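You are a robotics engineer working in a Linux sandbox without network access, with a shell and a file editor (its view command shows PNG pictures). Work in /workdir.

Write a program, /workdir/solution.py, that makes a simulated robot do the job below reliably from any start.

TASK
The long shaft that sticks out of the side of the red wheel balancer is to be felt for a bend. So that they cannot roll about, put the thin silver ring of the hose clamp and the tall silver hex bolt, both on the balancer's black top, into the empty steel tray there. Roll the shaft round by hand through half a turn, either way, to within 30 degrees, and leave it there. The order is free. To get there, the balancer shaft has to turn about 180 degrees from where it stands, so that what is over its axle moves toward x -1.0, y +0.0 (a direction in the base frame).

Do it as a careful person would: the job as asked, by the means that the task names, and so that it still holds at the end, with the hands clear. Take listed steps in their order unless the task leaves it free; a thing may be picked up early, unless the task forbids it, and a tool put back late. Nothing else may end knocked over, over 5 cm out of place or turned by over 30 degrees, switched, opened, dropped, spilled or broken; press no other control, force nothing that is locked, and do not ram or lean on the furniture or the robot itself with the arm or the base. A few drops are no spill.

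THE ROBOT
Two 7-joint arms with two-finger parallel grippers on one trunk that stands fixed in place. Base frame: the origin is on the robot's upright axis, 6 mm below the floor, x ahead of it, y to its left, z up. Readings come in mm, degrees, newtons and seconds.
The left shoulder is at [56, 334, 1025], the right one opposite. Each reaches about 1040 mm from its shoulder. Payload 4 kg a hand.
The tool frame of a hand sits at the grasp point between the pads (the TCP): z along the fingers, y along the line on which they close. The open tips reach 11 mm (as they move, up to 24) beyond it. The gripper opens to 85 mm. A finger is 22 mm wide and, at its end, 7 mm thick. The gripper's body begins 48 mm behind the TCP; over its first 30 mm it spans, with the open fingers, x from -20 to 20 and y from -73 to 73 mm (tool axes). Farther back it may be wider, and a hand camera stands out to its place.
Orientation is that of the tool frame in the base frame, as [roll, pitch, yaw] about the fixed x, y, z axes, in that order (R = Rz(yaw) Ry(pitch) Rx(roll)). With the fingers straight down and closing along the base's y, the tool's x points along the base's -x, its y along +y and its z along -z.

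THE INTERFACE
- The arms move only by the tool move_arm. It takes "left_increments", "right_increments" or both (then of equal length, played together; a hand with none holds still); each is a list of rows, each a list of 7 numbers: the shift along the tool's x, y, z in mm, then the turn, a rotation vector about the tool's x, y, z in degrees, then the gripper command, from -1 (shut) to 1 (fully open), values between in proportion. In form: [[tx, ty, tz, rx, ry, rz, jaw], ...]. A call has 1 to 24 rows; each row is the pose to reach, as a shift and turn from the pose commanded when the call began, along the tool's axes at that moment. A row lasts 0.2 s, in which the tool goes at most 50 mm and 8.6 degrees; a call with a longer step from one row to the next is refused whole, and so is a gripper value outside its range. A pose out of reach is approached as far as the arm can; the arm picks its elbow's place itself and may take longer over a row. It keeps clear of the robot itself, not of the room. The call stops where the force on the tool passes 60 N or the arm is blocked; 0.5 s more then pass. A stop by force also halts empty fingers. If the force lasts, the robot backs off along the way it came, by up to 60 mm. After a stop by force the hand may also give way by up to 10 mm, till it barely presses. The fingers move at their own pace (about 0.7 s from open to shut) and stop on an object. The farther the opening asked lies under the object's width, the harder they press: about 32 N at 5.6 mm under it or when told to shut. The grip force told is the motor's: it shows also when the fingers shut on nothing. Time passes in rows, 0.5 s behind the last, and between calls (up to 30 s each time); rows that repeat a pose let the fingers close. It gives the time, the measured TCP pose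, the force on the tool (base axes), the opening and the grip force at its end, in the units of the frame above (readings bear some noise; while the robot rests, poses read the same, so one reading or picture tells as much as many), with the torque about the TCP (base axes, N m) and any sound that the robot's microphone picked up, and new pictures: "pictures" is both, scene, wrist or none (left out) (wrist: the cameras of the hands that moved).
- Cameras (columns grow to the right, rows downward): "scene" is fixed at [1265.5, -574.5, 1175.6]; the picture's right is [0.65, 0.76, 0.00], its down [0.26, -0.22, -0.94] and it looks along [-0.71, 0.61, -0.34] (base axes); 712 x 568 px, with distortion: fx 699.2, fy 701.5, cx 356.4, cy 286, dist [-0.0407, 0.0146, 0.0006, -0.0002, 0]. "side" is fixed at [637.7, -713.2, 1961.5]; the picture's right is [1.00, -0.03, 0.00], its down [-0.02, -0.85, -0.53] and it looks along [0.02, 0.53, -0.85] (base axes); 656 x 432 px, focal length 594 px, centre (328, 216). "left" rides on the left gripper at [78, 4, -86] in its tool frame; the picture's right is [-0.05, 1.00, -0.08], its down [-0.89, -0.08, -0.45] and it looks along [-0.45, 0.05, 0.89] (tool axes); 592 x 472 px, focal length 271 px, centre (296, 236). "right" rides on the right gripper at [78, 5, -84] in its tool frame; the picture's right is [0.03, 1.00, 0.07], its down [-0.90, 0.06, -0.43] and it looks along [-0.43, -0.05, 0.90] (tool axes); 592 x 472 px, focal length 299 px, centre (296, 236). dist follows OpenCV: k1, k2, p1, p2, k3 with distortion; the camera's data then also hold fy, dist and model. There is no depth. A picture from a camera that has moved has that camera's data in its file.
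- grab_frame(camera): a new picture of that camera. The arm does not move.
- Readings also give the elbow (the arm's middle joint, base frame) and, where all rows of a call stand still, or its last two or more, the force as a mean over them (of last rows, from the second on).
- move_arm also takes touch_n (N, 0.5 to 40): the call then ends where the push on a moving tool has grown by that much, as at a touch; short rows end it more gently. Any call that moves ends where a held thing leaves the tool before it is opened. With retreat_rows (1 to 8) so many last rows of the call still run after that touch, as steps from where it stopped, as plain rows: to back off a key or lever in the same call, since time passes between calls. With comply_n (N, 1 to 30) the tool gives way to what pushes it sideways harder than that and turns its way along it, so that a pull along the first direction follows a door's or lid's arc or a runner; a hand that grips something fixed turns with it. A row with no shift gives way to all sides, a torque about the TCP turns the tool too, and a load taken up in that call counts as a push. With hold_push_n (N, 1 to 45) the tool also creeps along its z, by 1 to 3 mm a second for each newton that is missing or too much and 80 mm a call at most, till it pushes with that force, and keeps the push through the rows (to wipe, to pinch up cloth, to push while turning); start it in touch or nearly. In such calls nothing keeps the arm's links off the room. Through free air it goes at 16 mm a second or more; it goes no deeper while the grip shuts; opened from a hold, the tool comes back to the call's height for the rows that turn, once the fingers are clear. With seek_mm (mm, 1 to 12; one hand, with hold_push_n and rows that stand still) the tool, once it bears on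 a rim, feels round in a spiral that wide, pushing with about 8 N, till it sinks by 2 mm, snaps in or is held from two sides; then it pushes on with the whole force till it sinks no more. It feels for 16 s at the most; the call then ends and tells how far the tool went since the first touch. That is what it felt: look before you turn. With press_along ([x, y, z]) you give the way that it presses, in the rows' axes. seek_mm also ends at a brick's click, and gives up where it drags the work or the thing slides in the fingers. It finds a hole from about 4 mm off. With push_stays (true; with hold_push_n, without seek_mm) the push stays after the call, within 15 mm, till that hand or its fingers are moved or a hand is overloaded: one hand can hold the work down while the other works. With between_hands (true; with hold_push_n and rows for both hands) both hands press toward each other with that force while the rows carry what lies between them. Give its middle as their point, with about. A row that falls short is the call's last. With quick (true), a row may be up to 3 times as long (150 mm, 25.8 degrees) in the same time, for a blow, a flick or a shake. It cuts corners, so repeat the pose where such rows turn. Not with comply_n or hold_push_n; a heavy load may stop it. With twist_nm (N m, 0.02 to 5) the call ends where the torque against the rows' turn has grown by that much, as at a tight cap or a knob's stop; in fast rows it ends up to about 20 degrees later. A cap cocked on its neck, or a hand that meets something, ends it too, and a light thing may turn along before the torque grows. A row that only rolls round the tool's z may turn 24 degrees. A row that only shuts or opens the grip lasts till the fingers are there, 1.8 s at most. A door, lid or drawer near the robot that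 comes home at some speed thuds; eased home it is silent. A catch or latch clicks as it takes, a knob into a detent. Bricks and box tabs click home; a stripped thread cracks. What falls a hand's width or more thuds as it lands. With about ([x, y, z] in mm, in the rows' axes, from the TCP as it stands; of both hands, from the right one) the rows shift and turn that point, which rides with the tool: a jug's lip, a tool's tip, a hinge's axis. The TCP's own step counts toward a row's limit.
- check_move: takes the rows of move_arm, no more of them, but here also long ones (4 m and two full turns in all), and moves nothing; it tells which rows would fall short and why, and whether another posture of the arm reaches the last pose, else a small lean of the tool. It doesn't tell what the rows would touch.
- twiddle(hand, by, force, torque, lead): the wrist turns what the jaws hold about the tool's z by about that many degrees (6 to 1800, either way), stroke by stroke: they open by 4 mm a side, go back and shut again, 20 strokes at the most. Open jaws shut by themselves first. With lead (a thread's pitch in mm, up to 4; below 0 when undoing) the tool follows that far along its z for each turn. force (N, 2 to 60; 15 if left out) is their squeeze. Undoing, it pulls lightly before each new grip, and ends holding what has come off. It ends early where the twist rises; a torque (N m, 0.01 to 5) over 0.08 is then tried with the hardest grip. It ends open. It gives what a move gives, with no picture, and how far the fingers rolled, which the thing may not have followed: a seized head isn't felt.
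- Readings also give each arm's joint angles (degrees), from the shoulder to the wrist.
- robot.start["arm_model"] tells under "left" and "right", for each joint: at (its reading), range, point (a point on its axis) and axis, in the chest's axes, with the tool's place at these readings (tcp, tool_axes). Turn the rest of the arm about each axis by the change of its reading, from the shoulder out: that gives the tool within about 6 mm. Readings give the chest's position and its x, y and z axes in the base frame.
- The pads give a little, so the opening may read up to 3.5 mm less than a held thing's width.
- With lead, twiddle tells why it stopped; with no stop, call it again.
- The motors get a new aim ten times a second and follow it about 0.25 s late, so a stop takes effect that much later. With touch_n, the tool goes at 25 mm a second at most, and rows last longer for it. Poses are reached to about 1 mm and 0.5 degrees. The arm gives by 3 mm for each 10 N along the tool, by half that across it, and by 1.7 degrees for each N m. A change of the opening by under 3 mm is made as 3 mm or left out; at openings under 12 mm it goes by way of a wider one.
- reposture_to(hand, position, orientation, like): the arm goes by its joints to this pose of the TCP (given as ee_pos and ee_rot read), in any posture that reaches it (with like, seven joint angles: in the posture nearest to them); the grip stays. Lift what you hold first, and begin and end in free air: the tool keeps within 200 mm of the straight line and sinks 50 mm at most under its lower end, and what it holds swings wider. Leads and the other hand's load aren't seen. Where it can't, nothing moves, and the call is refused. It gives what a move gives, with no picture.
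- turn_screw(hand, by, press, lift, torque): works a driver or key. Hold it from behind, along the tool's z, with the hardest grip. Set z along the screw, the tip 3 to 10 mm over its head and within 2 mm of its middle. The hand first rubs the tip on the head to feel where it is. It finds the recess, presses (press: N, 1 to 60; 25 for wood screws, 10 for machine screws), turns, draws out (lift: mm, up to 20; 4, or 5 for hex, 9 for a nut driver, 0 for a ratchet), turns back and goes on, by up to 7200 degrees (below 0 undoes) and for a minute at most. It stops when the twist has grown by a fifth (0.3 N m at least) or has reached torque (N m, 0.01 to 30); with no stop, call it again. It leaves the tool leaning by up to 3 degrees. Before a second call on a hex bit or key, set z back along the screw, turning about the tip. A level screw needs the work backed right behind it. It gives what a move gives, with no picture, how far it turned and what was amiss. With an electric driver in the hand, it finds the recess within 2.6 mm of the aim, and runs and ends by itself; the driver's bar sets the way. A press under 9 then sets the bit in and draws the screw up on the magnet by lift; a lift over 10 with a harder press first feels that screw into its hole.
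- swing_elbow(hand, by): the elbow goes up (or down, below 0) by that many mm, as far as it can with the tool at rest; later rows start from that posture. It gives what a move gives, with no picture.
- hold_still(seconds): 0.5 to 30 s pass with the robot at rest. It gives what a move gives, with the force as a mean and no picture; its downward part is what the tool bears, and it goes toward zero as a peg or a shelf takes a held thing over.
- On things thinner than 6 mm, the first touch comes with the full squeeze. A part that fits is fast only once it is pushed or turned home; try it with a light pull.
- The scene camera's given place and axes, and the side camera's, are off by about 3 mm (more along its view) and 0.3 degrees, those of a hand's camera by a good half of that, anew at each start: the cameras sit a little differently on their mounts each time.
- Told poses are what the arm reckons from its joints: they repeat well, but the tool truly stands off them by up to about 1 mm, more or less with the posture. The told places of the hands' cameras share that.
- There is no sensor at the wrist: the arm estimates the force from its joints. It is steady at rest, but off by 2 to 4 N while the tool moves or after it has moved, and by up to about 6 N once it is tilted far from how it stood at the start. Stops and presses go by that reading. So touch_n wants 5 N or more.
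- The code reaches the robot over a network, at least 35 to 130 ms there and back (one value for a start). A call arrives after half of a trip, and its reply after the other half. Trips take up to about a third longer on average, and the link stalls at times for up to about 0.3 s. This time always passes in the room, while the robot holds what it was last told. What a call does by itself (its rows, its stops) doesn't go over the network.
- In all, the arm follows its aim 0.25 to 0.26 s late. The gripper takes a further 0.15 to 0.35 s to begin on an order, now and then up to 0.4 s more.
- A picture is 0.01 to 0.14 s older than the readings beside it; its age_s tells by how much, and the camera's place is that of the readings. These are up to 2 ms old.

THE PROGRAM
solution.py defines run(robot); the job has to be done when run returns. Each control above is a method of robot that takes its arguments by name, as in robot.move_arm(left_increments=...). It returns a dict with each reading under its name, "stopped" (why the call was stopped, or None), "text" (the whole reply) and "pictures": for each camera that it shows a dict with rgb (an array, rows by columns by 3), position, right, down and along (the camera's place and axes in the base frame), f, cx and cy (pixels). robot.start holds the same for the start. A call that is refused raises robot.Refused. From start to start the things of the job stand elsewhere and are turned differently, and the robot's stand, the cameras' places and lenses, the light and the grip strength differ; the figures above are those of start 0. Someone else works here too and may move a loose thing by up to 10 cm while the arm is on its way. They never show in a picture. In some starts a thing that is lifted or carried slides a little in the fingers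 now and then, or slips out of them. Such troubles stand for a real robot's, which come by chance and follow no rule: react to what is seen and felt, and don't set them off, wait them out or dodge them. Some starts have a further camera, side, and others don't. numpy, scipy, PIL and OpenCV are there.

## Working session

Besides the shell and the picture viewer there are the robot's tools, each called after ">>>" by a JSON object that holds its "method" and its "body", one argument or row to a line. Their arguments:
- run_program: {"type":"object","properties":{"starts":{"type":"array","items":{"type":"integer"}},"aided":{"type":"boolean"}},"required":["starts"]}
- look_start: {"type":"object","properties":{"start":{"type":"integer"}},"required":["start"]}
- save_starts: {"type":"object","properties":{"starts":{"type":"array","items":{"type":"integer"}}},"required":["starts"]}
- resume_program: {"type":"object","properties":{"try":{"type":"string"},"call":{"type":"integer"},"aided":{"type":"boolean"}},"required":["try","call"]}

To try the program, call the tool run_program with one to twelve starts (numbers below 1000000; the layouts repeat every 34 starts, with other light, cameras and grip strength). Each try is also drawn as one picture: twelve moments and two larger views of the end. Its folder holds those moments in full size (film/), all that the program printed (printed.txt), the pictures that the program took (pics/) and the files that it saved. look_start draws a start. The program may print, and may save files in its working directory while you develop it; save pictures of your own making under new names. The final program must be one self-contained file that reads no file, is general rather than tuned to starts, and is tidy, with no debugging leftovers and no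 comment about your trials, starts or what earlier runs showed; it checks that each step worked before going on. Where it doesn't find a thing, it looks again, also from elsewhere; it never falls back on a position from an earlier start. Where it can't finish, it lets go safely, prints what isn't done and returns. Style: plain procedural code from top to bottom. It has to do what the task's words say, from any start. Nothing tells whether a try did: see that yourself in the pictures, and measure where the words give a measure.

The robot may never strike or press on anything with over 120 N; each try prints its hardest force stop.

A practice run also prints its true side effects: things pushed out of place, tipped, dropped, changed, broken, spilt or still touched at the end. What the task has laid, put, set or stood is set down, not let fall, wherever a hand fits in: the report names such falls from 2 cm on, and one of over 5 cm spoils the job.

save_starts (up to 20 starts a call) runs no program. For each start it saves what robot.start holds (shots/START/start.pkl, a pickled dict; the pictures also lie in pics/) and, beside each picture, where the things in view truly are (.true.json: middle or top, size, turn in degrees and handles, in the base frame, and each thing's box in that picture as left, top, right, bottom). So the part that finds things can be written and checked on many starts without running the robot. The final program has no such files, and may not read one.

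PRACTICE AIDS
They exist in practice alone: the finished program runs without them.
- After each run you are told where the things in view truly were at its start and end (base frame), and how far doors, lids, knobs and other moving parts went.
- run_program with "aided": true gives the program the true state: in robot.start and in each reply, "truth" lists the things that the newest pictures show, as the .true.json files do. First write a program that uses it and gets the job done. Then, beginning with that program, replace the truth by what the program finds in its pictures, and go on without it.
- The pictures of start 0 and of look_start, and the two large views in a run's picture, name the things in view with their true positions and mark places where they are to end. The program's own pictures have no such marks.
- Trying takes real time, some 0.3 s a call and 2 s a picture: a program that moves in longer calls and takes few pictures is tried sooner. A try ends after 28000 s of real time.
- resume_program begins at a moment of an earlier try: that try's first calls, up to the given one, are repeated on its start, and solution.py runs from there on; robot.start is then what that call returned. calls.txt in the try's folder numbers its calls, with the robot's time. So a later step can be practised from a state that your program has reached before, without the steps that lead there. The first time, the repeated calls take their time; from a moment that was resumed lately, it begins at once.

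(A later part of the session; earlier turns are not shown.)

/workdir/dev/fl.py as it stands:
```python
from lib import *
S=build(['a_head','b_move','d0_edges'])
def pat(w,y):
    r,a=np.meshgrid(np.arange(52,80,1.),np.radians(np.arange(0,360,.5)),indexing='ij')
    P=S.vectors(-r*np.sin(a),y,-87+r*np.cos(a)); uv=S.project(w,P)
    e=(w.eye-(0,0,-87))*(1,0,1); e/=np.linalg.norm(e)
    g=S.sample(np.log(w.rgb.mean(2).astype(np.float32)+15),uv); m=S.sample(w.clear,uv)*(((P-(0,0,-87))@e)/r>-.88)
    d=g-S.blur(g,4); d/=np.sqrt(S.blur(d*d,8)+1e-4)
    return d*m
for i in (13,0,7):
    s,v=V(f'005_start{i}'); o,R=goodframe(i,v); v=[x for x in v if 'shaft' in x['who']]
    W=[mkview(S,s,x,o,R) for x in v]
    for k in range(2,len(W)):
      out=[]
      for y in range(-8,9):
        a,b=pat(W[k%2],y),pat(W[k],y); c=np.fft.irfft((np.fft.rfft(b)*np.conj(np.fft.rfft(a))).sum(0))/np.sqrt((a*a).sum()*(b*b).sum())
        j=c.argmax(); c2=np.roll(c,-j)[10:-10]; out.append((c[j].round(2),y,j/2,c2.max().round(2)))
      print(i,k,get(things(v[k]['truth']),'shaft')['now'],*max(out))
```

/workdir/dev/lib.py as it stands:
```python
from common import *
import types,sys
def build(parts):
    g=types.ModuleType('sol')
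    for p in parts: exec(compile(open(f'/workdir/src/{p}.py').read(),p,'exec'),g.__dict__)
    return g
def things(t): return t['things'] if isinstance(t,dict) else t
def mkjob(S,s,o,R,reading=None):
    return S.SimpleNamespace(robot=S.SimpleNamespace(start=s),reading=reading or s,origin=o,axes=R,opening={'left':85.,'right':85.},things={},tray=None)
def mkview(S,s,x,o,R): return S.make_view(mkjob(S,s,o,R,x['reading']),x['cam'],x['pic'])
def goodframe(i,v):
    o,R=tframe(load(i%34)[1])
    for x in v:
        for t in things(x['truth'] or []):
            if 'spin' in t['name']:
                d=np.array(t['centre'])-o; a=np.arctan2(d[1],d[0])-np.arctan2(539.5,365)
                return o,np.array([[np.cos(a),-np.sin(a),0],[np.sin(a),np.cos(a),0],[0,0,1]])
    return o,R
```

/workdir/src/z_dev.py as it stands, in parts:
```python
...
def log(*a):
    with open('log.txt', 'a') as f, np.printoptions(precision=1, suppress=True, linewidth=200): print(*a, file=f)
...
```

>>> {"method": "run_program", "body": {
  "starts": [2,7,13,16,24,25,29,33],
  "aided": true
}}

```text
start 2: the program ran to its end; ended at 236 s after 113 calls; force stops 0; side effects: none; picture: runs/006_start2/film.png
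truly, at the start (base frame, mm): hose clamp middle [605.0, -413.0, 770.0], turned -177.0 degrees; parts tray middle [453.0, -535.0, 782.0], turned 38.0 degrees; M12 x 50 hex bolt middle [784.0, -616.0, 793.0], turned 172.0 degrees; balancer shaft middle [208.0, -834.0, 677.0], turned to -0.0 degrees (shut 0.0, open 360.0); wheel weight middle [623.0, -238.0, 770.0], turned -38.0 degrees; wheel weight middle [588.0, -292.0, 770.0], turned -37.0 degrees; wheel weight middle [554.0, -319.0, 770.0], turned -51.0 degrees; wheel weight middle [496.0, -343.0, 771.0], turned -31.0 degrees; pin punch middle [503.0, -698.0, 770.0], turned 13.0 degrees
truly, at the end (base frame, mm): hose clamp middle [404.0, -576.0, 774.0], turned -141.0 degrees; parts tray middle [453.0, -535.0, 782.0], turned 38.0 degrees; M12 x 50 hex bolt middle [488.0, -551.0, 776.0], turned 150.0 degrees; balancer shaft middle [208.0, -834.0, 677.0], turned to 179.2 degrees (shut 0.0, open 360.0); wheel weight middle [496.0, -343.0, 771.0], turned -31.0 degrees; wheel weight middle [554.0, -319.0, 770.0], turned -51.0 degrees; wheel weight middle [588.0, -292.0, 770.0], turned -37.0 degrees; wheel weight middle [623.0, -238.0, 770.0], turned -38.0 degrees
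truly, parts that move: balancer shaft turns from 0 (shut) to 360 (open) degrees: -0 at the start, -0 to 179.2 on the way, 179.2 at the end; balancer calibrate button slides from 0 (shut) to 4 (open) mm: -0 at the start, -0 to -0 on the way, -0 at the end; balancer spin button slides from 0 (shut) to 4 (open) mm: -0 at the start, -0 to -0 on the way, -0 at the end; balancer mode switch turns from 0 (shut) to 90 (open) degrees: 0 at the start, 0 to 0 on the way, 0 at the end; balancer power switch turns from 0 (shut) to 90 (open) degrees: -0 at the start, -0 to -0 on the way, -0 at the end

start 7: the program crashed; ended at 76 s after 52 calls; force stops 0; side effects: none; picture: runs/006_start7/film.png
truly, at the start (base frame, mm): hose clamp middle [690.0, 655.0, 763.0], turned -179.0 degrees; parts tray middle [649.0, 329.0, 776.0], turned 98.0 degrees; M12 x 50 hex bolt middle [841.0, 390.0, 786.0], turned -142.0 degrees; balancer shaft middle [679.0, -92.0, 670.0], turned to -0.0 degrees (shut 0.0, open 360.0); wheel weight middle [572.0, 488.0, 764.0], turned 7.0 degrees; wheel weight middle [577.0, 538.0, 764.0], turned -8.0 degrees; wheel weight middle [561.0, 588.0, 764.0], turned 4.0 degrees; wheel weight middle [568.0, 633.0, 764.0], turned 3.0 degrees
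truly, at the end (base frame, mm): hose clamp middle [690.0, 655.0, 763.0], turned -179.0 degrees; parts tray middle [649.0, 329.0, 776.0], turned 98.0 degrees; M12 x 50 hex bolt middle [661.0, 388.0, 790.0], turned -140.0 degrees; balancer shaft middle [679.0, -92.0, 670.0], turned to -0.0 degrees (shut 0.0, open 360.0); wheel weight middle [568.0, 633.0, 764.0], turned 3.0 degrees; wheel weight middle [561.0, 588.0, 764.0], turned 4.0 degrees; wheel weight middle [577.0, 538.0, 764.0], turned -8.0 degrees; wheel weight middle [572.0, 488.0, 764.0], turned 7.0 degrees; blue fender cloth middle [320.0, -631.0, 1211.0], its own corners [[342.0, -821.0, 1073.0], [331.0, -519.0, 1027.0], [302.0, -478.0, 957.0], [309.0, -789.0, 959.0]], 8% lying open; balancer mode switch middle [1011.0, 651.0, 1015.0], turned to -0.0 degrees (shut 0.0, open 90.0); balancer calibrate button middle [1018.0, 551.0, 1014.0], slid to -0.0 (shut 0.0, open 4.0); pin punch middle [816.0, 242.0, 763.0], turned 41.0 degrees; balancer power switch middle [1007.0, 751.0, 1015.0], turned to 0.0 degrees (shut 0.0, open 90.0)
truly, parts that move: balancer shaft turns from 0 (shut) to 360 (open) degrees: -0 at the start, -0 to -0 on the way, -0 at the end; balancer calibrate button slides from 0 (shut) to 4 (open) mm: -0 at the start, -0 to -0 on the way, -0 at the end; balancer spin button slides from 0 (shut) to 4 (open) mm: -0 at the start, -0 to -0 on the way, -0 at the end; balancer mode switch turns from 0 (shut) to 90 (open) degrees: -0 at the start, -0 to -0 on the way, -0 at the end; balancer power switch turns from 0 (shut) to 90 (open) degrees: 0 at the start, 0 to 0 on the way, 0 at the end
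Traceback (most recent call last):
  File "solution.py", line 624, in run
    try: _run(_Spy(robot))
         ~~~~^^^^^^^^^^^^^
  File "solution.py", line 579, in run
    put_away(job, name)
    ~~~~~~~~^^^^^^^^^^^
  File "solution.py", line 491, in put_away
    move(job, hand, grip.place + 70 * grip.way_in, grip.axes)
                    ^^^^^^^^^^
AttributeError: 'NoneType' object has no attribute 'place'

start 13: the program ran to its end; ended at 198 s after 111 calls; force stops 0; side effects: none; picture: runs/006_start13/film.png
truly, at the start (base frame, mm): hose clamp middle [215.0, 753.0, 774.0], turned -90.0 degrees; parts tray middle [316.0, 580.0, 785.0], turned 138.0 degrees; M12 x 50 hex bolt middle [412.0, 736.0, 796.0], turned -119.0 degrees; balancer shaft middle [644.0, 295.0, 680.0], turned to -0.0 degrees (shut 0.0, open 360.0); wheel weight middle [143.0, 629.0, 774.0], turned 44.0 degrees; wheel weight middle [115.0, 674.0, 774.0], turned 37.0 degrees; wheel weight middle [84.0, 719.0, 774.0], turned 54.0 degrees; wheel weight middle [61.0, 761.0, 774.0], turned 50.0 degrees; balancer calibrate button middle [436.0, 993.0, 1024.0], slid to -0.0 (shut 0.0, open 4.0); balancer spin button middle [494.0, 938.0, 1024.0], slid to -0.0 (shut 0.0, open 4.0)
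truly, at the end (base frame, mm): hose clamp middle [365.0, 555.0, 778.0], turned -133.0 degrees; parts tray middle [316.0, 580.0, 785.0], turned 138.0 degrees; M12 x 50 hex bolt middle [321.0, 606.0, 779.0], turned -129.0 degrees; balancer shaft middle [644.0, 295.0, 680.0], turned to 176.3 degrees (shut 0.0, open 360.0); pin punch middle [549.0, 611.0, 773.0], turned 20.0 degrees
truly, parts that move: balancer shaft turns from 0 (shut) to 360 (open) degrees: -0 at the start, -0.1 to 176.3 on the way, 176.3 at the end; balancer calibrate button slides from 0 (shut) to 4 (open) mm: -0 at the start, -0 to -0 on the way, -0 at the end; balancer spin button slides from 0 (shut) to 4 (open) mm: -0 at the start, -0 to -0 on the way, -0 at the end; balancer mode switch turns from 0 (shut) to 90 (open) degrees: -0 at the start, -0 to -0 on the way, -0 at the end

start 16: the program crashed; ended at 186 s after 101 calls; force stops 0; side effects: none; picture: runs/006_start16/film.png
truly, at the start (base frame, mm): hose clamp middle [710.0, 285.0, 768.0], turned -83.0 degrees; parts tray middle [686.0, 134.0, 778.0], turned -171.0 degrees; M12 x 50 hex bolt middle [964.0, 100.0, 791.0], turned -163.0 degrees; balancer shaft middle [743.0, -321.0, 675.0], turned to -0.0 degrees (shut 0.0, open 360.0)
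truly, at the end (base frame, mm): hose clamp middle [631.0, 122.0, 771.0], turned -109.0 degrees; parts tray middle [686.0, 134.0, 778.0], turned -171.0 degrees; M12 x 50 hex bolt middle [742.0, 122.0, 794.0], turned -165.0 degrees; balancer shaft middle [743.0, -321.0, 675.0], turned to 90.2 degrees (shut 0.0, open 360.0); wheel weight middle [631.0, 334.0, 768.0], turned 10.0 degrees; wheel weight middle [638.0, 290.0, 768.0], turned -4.0 degrees; wheel weight middle [623.0, 240.0, 768.0], turned 9.0 degrees; wheel weight middle [639.0, 385.0, 768.0], turned 2.0 degrees
truly, parts that move: balancer shaft turns from 0 (shut) to 360 (open) degrees: -0 at the start, -0.1 to 90.2 on the way, 90.2 at the end; balancer calibrate button slides from 0 (shut) to 4 (open) mm: -0 at the start, -0 to -0 on the way, -0 at the end; balancer mode switch turns from 0 (shut) to 90 (open) degrees: 0 at the start, 0 to 0 on the way, 0 at the end; balancer spin button slides from 0 (shut) to 4 (open) mm: -0 at the start, -0 to -0 on the way, -0 at the end; balancer power switch turns from 0 (shut) to 90 (open) degrees: -0 at the start, -0 to -0 on the way, -0 at the end
Traceback (most recent call last):
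  File "solution.py", line 624, in run
    try: _run(_Spy(robot))
         ~~~~^^^^^^^^^^^^^
  File "solution.py", line 585, in run
    roll_shaft(job)
    ~~~~~~~~~~^^^^^
  File "solution.py", line 559, in roll_shaft
    stroke(job, grip, 46)
    ~~~~~~^^^^^^^^^^^^^^^
  File "solution.py", line 540, in stroke
    move(job, hand, *shaft_pose(grip, begin, 60))
    ~~~~^^^^^^^^^^^^^^^^^^^^^^^^^^^^^^^^^^^^^^^^^
  File "solution.py", line 235, in move
    raise Trouble(f"the {hand} arm falls short of its aim")
<run_path>.Trouble: the right arm falls short of its aim

start 24: the program crashed; ended at 129 s after 83 calls; force stops 0; side effects: none; picture: runs/006_start24/film.png
truly, at the start (base frame, mm): hose clamp middle [757.0, 289.0, 771.0], turned -1.0 degrees; parts tray middle [609.0, 300.0, 782.0], turned 87.0 degrees; M12 x 50 hex bolt middle [927.0, 265.0, 794.0], turned -35.0 degrees; balancer shaft middle [559.0, -153.0, 679.0], turned to -0.0 degrees (shut 0.0, open 360.0); wheel weight middle [536.0, 479.0, 772.0], turned -1.0 degrees; wheel weight middle [566.0, 531.0, 773.0], turned -17.0 degrees; wheel weight middle [555.0, 583.0, 772.0], turned -3.0 degrees
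truly, at the end (base frame, mm): hose clamp middle [633.0, 351.0, 775.0], turned 45.0 degrees; parts tray middle [609.0, 300.0, 782.0], turned 87.0 degrees; M12 x 50 hex bolt middle [624.0, 250.0, 798.0], turned -39.0 degrees; balancer shaft middle [559.0, -153.0, 679.0], turned to -0.0 degrees (shut 0.0, open 360.0); wheel weight middle [536.0, 479.0, 772.0], turned -1.0 degrees; wheel weight middle [566.0, 531.0, 773.0], turned -17.0 degrees; wheel weight middle [555.0, 583.0, 772.0], turned -3.0 degrees; wheel weight middle [579.0, 621.0, 772.0], turned -7.0 degrees
truly, parts that move: balancer shaft turns from 0 (shut) to 360 (open) degrees: -0 at the start, -0 to -0 on the way, -0 at the end; balancer calibrate button slides from 0 (shut) to 4 (open) mm: -0 at the start, -0 to -0 on the way, -0 at the end; balancer spin button slides from 0 (shut) to 4 (open) mm: -0 at the start, -0 to -0 on the way, -0 at the end; balancer mode switch turns from 0 (shut) to 90 (open) degrees: -0 at the start, -0 to -0 on the way, -0 at the end; balancer power switch turns from 0 (shut) to 90 (open) degrees: 0 at the start, 0 to 0 on the way, 0 at the end
Traceback (most recent call last):
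  File "solution.py", line 624, in run
    try: _run(_Spy(robot))
         ~~~~^^^^^^^^^^^^^
  File "solution.py", line 585, in run
    roll_shaft(job)
    ~~~~~~~~~~^^^^^
  File "solution.py", line 557, in roll_shaft
    look_at_shaft(job, hand, (-110, -160, 120), 28, 12)
    ~~~~~~~~~~~~~^^^^^^^^^^^^^^^^^^^^^^^^^^^^^^^^^^^^^^
  File "solution.py", line 508, in look_at_shaft
    move(job, hand, eye - axes @ CAMERA_ON_HAND, axes)
    ~~~~^^^^^^^^^^^^^^^^^^^^^^^^^^^^^^^^^^^^^^^^^^^^^^
  File "solution.py", line 235, in move
    raise Trouble(f"the {hand} arm falls short of its aim")
<run_path>.Trouble: the right arm falls short of its aim

start 25: the program ran to its end; ended at 223 s after 114 calls; force stops 0; side effects: none; picture: runs/006_start25/film.png
truly, at the start (base frame, mm): hose clamp middle [574.0, 218.0, 775.0], turned 47.0 degrees; parts tray middle [711.0, 161.0, 787.0], turned 101.0 degrees; M12 x 50 hex bolt middle [932.0, 33.0, 798.0], turned 86.0 degrees; balancer shaft middle [665.0, -237.0, 683.0], turned to -0.0 degrees (shut 0.0, open 360.0); wheel weight middle [633.0, 332.0, 776.0], turned -1.0 degrees
truly, at the end (base frame, mm): hose clamp middle [712.0, 209.0, 779.0], turned -16.0 degrees; parts tray middle [711.0, 161.0, 787.0], turned 101.0 degrees; M12 x 50 hex bolt middle [720.0, 112.0, 802.0], turned 108.0 degrees; balancer shaft middle [665.0, -237.0, 682.0], turned to 180.0 degrees (shut 0.0, open 360.0); wheel weight middle [633.0, 332.0, 776.0], turned -1.0 degrees; wheel weight middle [657.0, 381.0, 776.0], turned -12.0 degrees; wheel weight middle [663.0, 426.0, 776.0], turned 7.0 degrees; wheel weight middle [671.0, 481.0, 776.0], turned 3.0 degrees
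truly, parts that move: balancer shaft turns from 0 (shut) to 360 (open) degrees: -0 at the start, -0 to 180 on the way, 180 at the end; balancer spin button slides from 0 (shut) to 4 (open) mm: -0 at the start, -0 to -0 on the way, -0 at the end

start 29: the program crashed; ended at 169 s after 84 calls; force stops 0; side effects: none; picture: runs/006_start29/film.png
truly, at the start (base frame, mm): hose clamp middle [560.0, 376.0, 761.0], turned 33.0 degrees; parts tray middle [717.0, 32.0, 771.0], turned 106.0 degrees; M12 x 50 hex bolt middle [816.0, 158.0, 784.0], turned -49.0 degrees; balancer shaft middle [729.0, -366.0, 668.0], turned to -0.0 degrees (shut 0.0, open 360.0); wheel weight middle [630.0, 193.0, 761.0], turned 4.0 degrees; wheel weight middle [629.0, 246.0, 761.0], turned -7.0 degrees; wheel weight middle [615.0, 287.0, 762.0], turned 11.0 degrees; wheel weight middle [615.0, 334.0, 761.0], turned 2.0 degrees
truly, at the end (base frame, mm): hose clamp middle [560.0, 376.0, 761.0], turned 33.0 degrees; parts tray middle [717.0, 32.0, 771.0], turned 106.0 degrees; M12 x 50 hex bolt middle [703.0, 82.0, 787.0], turned -137.0 degrees; balancer shaft middle [729.0, -366.0, 668.0], turned to 90.4 degrees (shut 0.0, open 360.0); wheel weight middle [615.0, 334.0, 761.0], turned 2.0 degrees; wheel weight middle [615.0, 287.0, 762.0], turned 11.0 degrees; wheel weight middle [629.0, 246.0, 761.0], turned -7.0 degrees; wheel weight middle [630.0, 193.0, 761.0], turned 4.0 degrees
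truly, parts that move: balancer shaft turns from 0 (shut) to 360 (open) degrees: -0 at the start, -0 to 90.4 on the way, 90.4 at the end; balancer calibrate button slides from 0 (shut) to 4 (open) mm: -0 at the start, -0 to -0 on the way, -0 at the end; balancer mode switch turns from 0 (shut) to 90 (open) degrees: 0 at the start, 0 to 0 on the way, 0 at the end; balancer spin button slides from 0 (shut) to 4 (open) mm: -0 at the start, -0 to -0 on the way, -0 at the end; balancer power switch turns from 0 (shut) to 90 (open) degrees: 0 at the start, 0 to 0 on the way, 0 at the end
the left arm falls short of its aim
Traceback (most recent call last):
  File "solution.py", line 624, in run
    try: _run(_Spy(robot))
         ~~~~^^^^^^^^^^^^^
  File "solution.py", line 585, in run
    roll_shaft(job)
    ~~~~~~~~~~^^^^^
  File "solution.py", line 559, in roll_shaft
    stroke(job, grip, 46)
    ~~~~~~^^^^^^^^^^^^^^^
  File "solution.py", line 540, in stroke
    move(job, hand, *shaft_pose(grip, begin, 60))
    ~~~~^^^^^^^^^^^^^^^^^^^^^^^^^^^^^^^^^^^^^^^^^
  File "solution.py", line 235, in move
    raise Trouble(f"the {hand} arm falls short of its aim")
<run_path>.Trouble: the right arm falls short of its aim

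start 33: the program ran to its end; ended at 228 s after 112 calls; force stops 0; side effects: none; picture: runs/006_start33/film.png
truly, at the start (base frame, mm): hose clamp middle [423.0, 785.0, 767.0], turned -7.0 degrees; parts tray middle [311.0, 541.0, 779.0], turned 151.0 degrees; M12 x 50 hex bolt middle [393.0, 879.0, 790.0], turned 38.0 degrees; balancer shaft middle [613.0, 320.0, 674.0], turned to -0.0 degrees (shut 0.0, open 360.0); pin punch middle [448.0, 656.0, 766.0], turned 137.0 degrees; wheel weight middle [647.0, 762.0, 768.0], turned 65.0 degrees; wheel weight middle [590.0, 803.0, 768.0], turned 34.0 degrees; wheel weight middle [152.0, 649.0, 767.0], turned 52.0 degrees
truly, at the end (base frame, mm): hose clamp middle [303.0, 572.0, 771.0], turned 21.0 degrees; parts tray middle [311.0, 541.0, 779.0], turned 151.0 degrees; M12 x 50 hex bolt middle [366.0, 534.0, 794.0], turned -129.0 degrees; balancer shaft middle [613.0, 320.0, 674.0], turned to 177.2 degrees (shut 0.0, open 360.0); pin punch middle [448.0, 656.0, 766.0], turned 137.0 degrees
truly, parts that move: balancer shaft turns from 0 (shut) to 360 (open) degrees: -0 at the start, -0 to 177.2 on the way, 177.2 at the end; balancer calibrate button slides from 0 (shut) to 4 (open) mm: -0 at the start, -0 to -0 on the way, -0 at the end; balancer spin button slides from 0 (shut) to 4 (open) mm: -0 at the start, -0 to -0 on the way, -0 at the end; balancer mode switch turns from 0 (shut) to 90 (open) degrees: 0 at the start, 0 to 0 on the way, 0 at the end
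```

```bash
cd /workdir
cat > dev/L.sh <<'E'
grep -v PIC /workdir/runs/$1/log.txt | sed -E 's/<put_away|<roll_shaft|<survey|<look_closely//g; s/, / /g; s/look_at_shaft/LS/; s/carry_to_tray/carry/; s/\["stopped.*got"/[/; s/: the force on the tool changed.*got//' | grep -E '^[0-9]|^REF|^#'
E
sh dev/L.sh 006_start2 | grep -E "pick_up|carry" | head -12| cut -c1-330; echo; sh dev/L.sh 006_start13 | grep -E "pick_up|carry" | head -10 | cut -c1-330; echo;  sh dev/L.sh 006_start16 | tail -23 | grep -v opening| cut -c1-130; grep tilt runs/006_start16/log.txt | tail -1;  sh dev/L.sh 006_start29 | grep -E "^5[1-9] " | cut -c1-140; grep -h "'tilt'" runs/006_start{2,13,29}/log.txt | cut -c20-120
```

```text
29 54.9 r set_opening<pick_up [733.9 -655.5 852.5] F [-1.1 -2.0 4.2] w 40.0 0.1 q [-61 80 -57 44 2 60 86]  
30 58.0 r move<pick_up [779.2 -619.6 813.5] F [-1.0 -2.8 3.5] w 40.0 0.0 q [-55 84 -57 40 1 56 86]  
31 59.8 r set_opening<pick_up [779.1 -620.2 813.5] F [-0.2 -2.3 3.9] w 11.2 21.1 q [-55 84 -57 40 1 56 86]  
32 61.9 r move<carry [779.1 -620.3 863.0] F [0.5 -1.5 2.8] w 11.2 20.6 q [-55 80 -57 40 1 58 83]  
33 66.7 r move<carry [502.7 -517.5 868.0] F [1.0 -1.8 2.9] w 11.2 21.3 q [-94 62 -64 126 0 -3 77]  
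36 68.9 r move<carry [502.8 -517.5 836.1] F [1.0 -1.8 3.7] w 11.2 20.9 q [-93 67 -61 127 3 -8 79]  
37 72.8 r lower_to_touch<carry [502.6 -517.5 817.8] F [1.0 -2.8 3.8] w 11.2 20.8 q [-92 70 -60 127 5 -10 80] stopped in row 16 (right hand) []
38 74.5 r set_opening<carry [502.6 -517.5 817.8] F [1.2 -2.5 3.3] w 40.0 0.0 q [-92 70 -60 127 5 -10 80]  
39 76.9 r move<carry [503.2 -518.2 887.0] F [1.5 -2.2 2.4] w 40.0 0.1 q [-95 60 -66 126 1 -1 74]  
56 109.3 r set_opening<pick_up [605.3 -413.8 857.8] F [0.4 0.3 0.1] w 62.3 0.0 q [24 46 51 91 -39 53 0]  
57 111.1 r move<pick_up [604.8 -413.8 805.8] F [-0.2 -0.8 0.2] w 62.3 0.0 q [22 50 47 94 -43 45 3]  
58 115.5 r lower_to_touch<pick_up [605.0 -414.1 783.9] F [-0.3 -0.8 1.1] w 62.3 0.0 q [20 52 45 95 -45 43 4] stopped in row 19 (right hand) []

29 40.4 l set_opening<pick_up [407.2 731.0 882.2] F [-1.2 -1.3 -0.1] w 40.6 0.1 q [-45 35 7 89 -6 51 5]  
30 42.8 l move<pick_up [411.7 734.9 813.0] F [-0.1 0.4 1.0] w 40.6 0.1 q [-46 42 5 92 -5 42 5]  
31 45.1 l set_opening<pick_up [411.8 735.1 813.0] F [0.0 0.4 1.0] w 10.5 19.0 q [-46 42 5 92 -5 42 5]  
32 47.0 l move<carry [412.1 736.1 863.1] F [-1.3 -0.9 -1.7] w 10.5 18.2 q [-46 38 5 89 -5 49 4]  
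33 50.3 l move<carry [287.3 629.9 866.3] F [1.5 -0.8 -0.5] w 10.5 18.4 q [-48 21 6 120 -5 34 6]  
36 52.2 l move<carry [288.7 629.4 835.8] F [0.7 0.5 0.4] w 10.5 18.6 q [-48 25 6 122 -5 28 6]  
37 56.2 l lower_to_touch<carry [288.5 630.2 817.1] F [-0.3 0.5 0.2] w 10.5 18.5 q [-48 27 6 123 -6 25 6] stopped in row 17 (left hand) []
38 58.0 l set_opening<carry [288.6 630.2 817.1] F [-0.1 0.4 -0.2] w 40.6 0.0 q [-48 27 6 123 -6 25 6]  
39 60.4 l move<carry [288.9 630.0 887.3] F [0.2 1.3 -0.3] w 40.6 0.1 q [-47 19 7 118 -4 39 5]  
56 83.6 l set_opening<pick_up [213.2 754.9 861.1] F [-0.3 -0.1 0.4] w 58.5 0.0 q [-64 27 12 111 -16 34 32]  

75 129.5 l move<look_at [549.6 156.1 868.3] F [-0.3 -1.9 -0.5] w 85.0 0.0 q [24 27 6 123 36 -5 -36]  
77 131.4 l move<rise<take_turn [550.3 155.4 941.5] F [0.1 0.1 -0.7] w 84.6 0.0 q [4 19 -19 117 33 12 -31]  
78 135.1 l swing_to<park<park<take_turn [435.8 333.7 1075.3] F [1.0 -0.2 -0.5] w 85.0 0.0 q [-20 3 -20 100 1 68 0]  
79 138.9 r move<LS [721.8 -421.1 801.1] F [-0.7 1.5 -0.4] w 85.0 0.0 q [-16 54 -13 71 8 42 -5]  
81 140.7 r move<LS [617.3 -454.2 774.4] F [-2.2 1.5 -1.1] w 85.0 0.0 q [-36 48 -23 106 7 6 4]  
83 144.9 r move<stroke [754.7 -436.6 723.3] F [-0.3 -1.1 1.1] w 60.5 0.0 q [22 82 55 45 -22 63 -83]  
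84 146.9 r raise_elbow<stroke [755.2 -436.0 724.4] F [0.0 -1.1 0.2] w 60.5 0.1 q [14 76 27 45 10 62 -96]  
85 149.2 r move<stroke [757.7 -472.8 670.6] F [1.0 -0.4 1.5] w 60.5 0.1 q [11 82 27 42 10 58 -96]  
87 154.6 r stroke [761.9 -472.4 672.5] F [1.0 1.3 0.3] w 31.6 27.9 q [32 86 52 89 -4 -13 -132]  
89 158.5 r move<stroke [719.5 -439.0 709.2] F [-2.2 1.3 -0.1] w 60.1 0.1 q [39 81 52 100 -5 -15 -131]  
90 161.2 r move<stroke [754.1 -435.6 724.2] F [-0.3 -0.3 0.2] w 60.1 0.2 q [15 76 28 45 10 61 -96]  
91 163.4 r move<stroke [758.4 -473.9 670.6] F [-0.9 -0.6 0.6] w 60.1 0.0 q [11 82 27 42 9 58 -96]  
93 169.1 r stroke [761.8 -473.5 672.5] F [1.5 0.7 -0.4] w 31.6 28.0 q [32 86 52 90 -2 -14 -134]  
95 173.3 r move<stroke [717.9 -438.3 708.6] F [-1.5 0.4 -1.0] w 60.1 0.1 q [39 81 53 101 -4 -16 -133]  
96 177.6 r move<LS [617.8 -454.1 773.7] F [-1.8 2.2 -0.5] w 85.0 0.0 q [17 62 63 108 81 -62 -98]  
97 179.8 r raise_elbow<LS [617.9 -454.5 774.6] F [-2.0 1.9 -0.1] w 85.0 0.1 q [-6 46 23 107 96 -31 -98]  
99 183.4 r move<stroke [693.9 -443.5 746.5] F [-0.3 0.9 -0.4] w 60.1 0.0 q [36 81 78 91 94 -50 -176]  
100 184.4 r move<stroke [693.7 -443.7 746.5] F [0.0 1.2 0.9] w 60.1 0.0 q [36 82 80 91 92 -51 -175]  
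101 185.5 r move<stroke [694.1 -442.0 746.3] F [-0.2 0.8 0.9] w 60.1 0.0 q [36 82 80 91 93 -51 -176]  
{'hand': 'right', 'place': array([   0., -160.,  -87.]), 'tilt': 35, 'first': 0}
52 90.3 l move<look_at [466.7 368.7 868.7] F [-0.8 -0.8 1.0] w 85.3 0.0 q [20 20 32 129 138 -18 -137]  
54 99.2 l move [527.9 370.6 855.6] F [0.1 0.6 2.5] w 85.3 0.0 q [42 87 116 108 97 -104 -175]  
55 100.2 l move [528.0 371.4 854.6] F [-0.6 1.5 2.8] w 85.3 0.0 q [39 94 124 107 93 -113 -176]  
56 101.1 l move [528.2 371.3 854.9] F [-2.7 -0.4 -0.5] w 85.3 0.0 q [38 94 124 107 92 -114 -176]  
57 102.3 l set_opening [528.1 371.3 854.8] F [-2.6 -0.3 -0.5] w 85.3 0.0 q [38 94 124 107 92 -114 -176]  
58 103.5 l move<rise [527.8 371.3 885.3] F [-1.7 1.2 1.2] w 85.3 0.1 q [40 87 122 105 98 -110 -175]  
59 104.6 r set_opening [440.0 -335.2 1074.6] F [0.1 -0.8 -0.3] w 85.3 0.0 q [-18 3 -18 99 1 68 0]  
 -0.6]]), 'heading': np.float64(77.77581132159185), 'tilt': 55, 'width': 12.0, 'opening': 40, 'way_in
 -1. ]]), 'heading': np.float64(0.9149188879058698), 'tilt': 10, 'width': 39.0, 'opening': 62, 'way_i
place': array([   0., -160.,  -87.]), 'tilt': -10, 'first': 0}
 -1. ]]), 'heading': np.float64(1.8767947385621169), 'tilt': 5, 'width': 12.0, 'opening': 40, 'way_in
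 -1. ]]), 'heading': np.float64(7.769680388614162), 'tilt': 10, 'width': 42.0, 'opening': 58, 'way_in
lace': array([   0., -160.,  -87.]), 'tilt': 5, 'first': 0}
 -0.6]]), 'heading': np.float64(35.49565004036098), 'tilt': 55, 'width': 12.0, 'opening': 40, 'way_in
place': array([   0., -160.,  -87.]), 'tilt': 35, 'first': 0}
```

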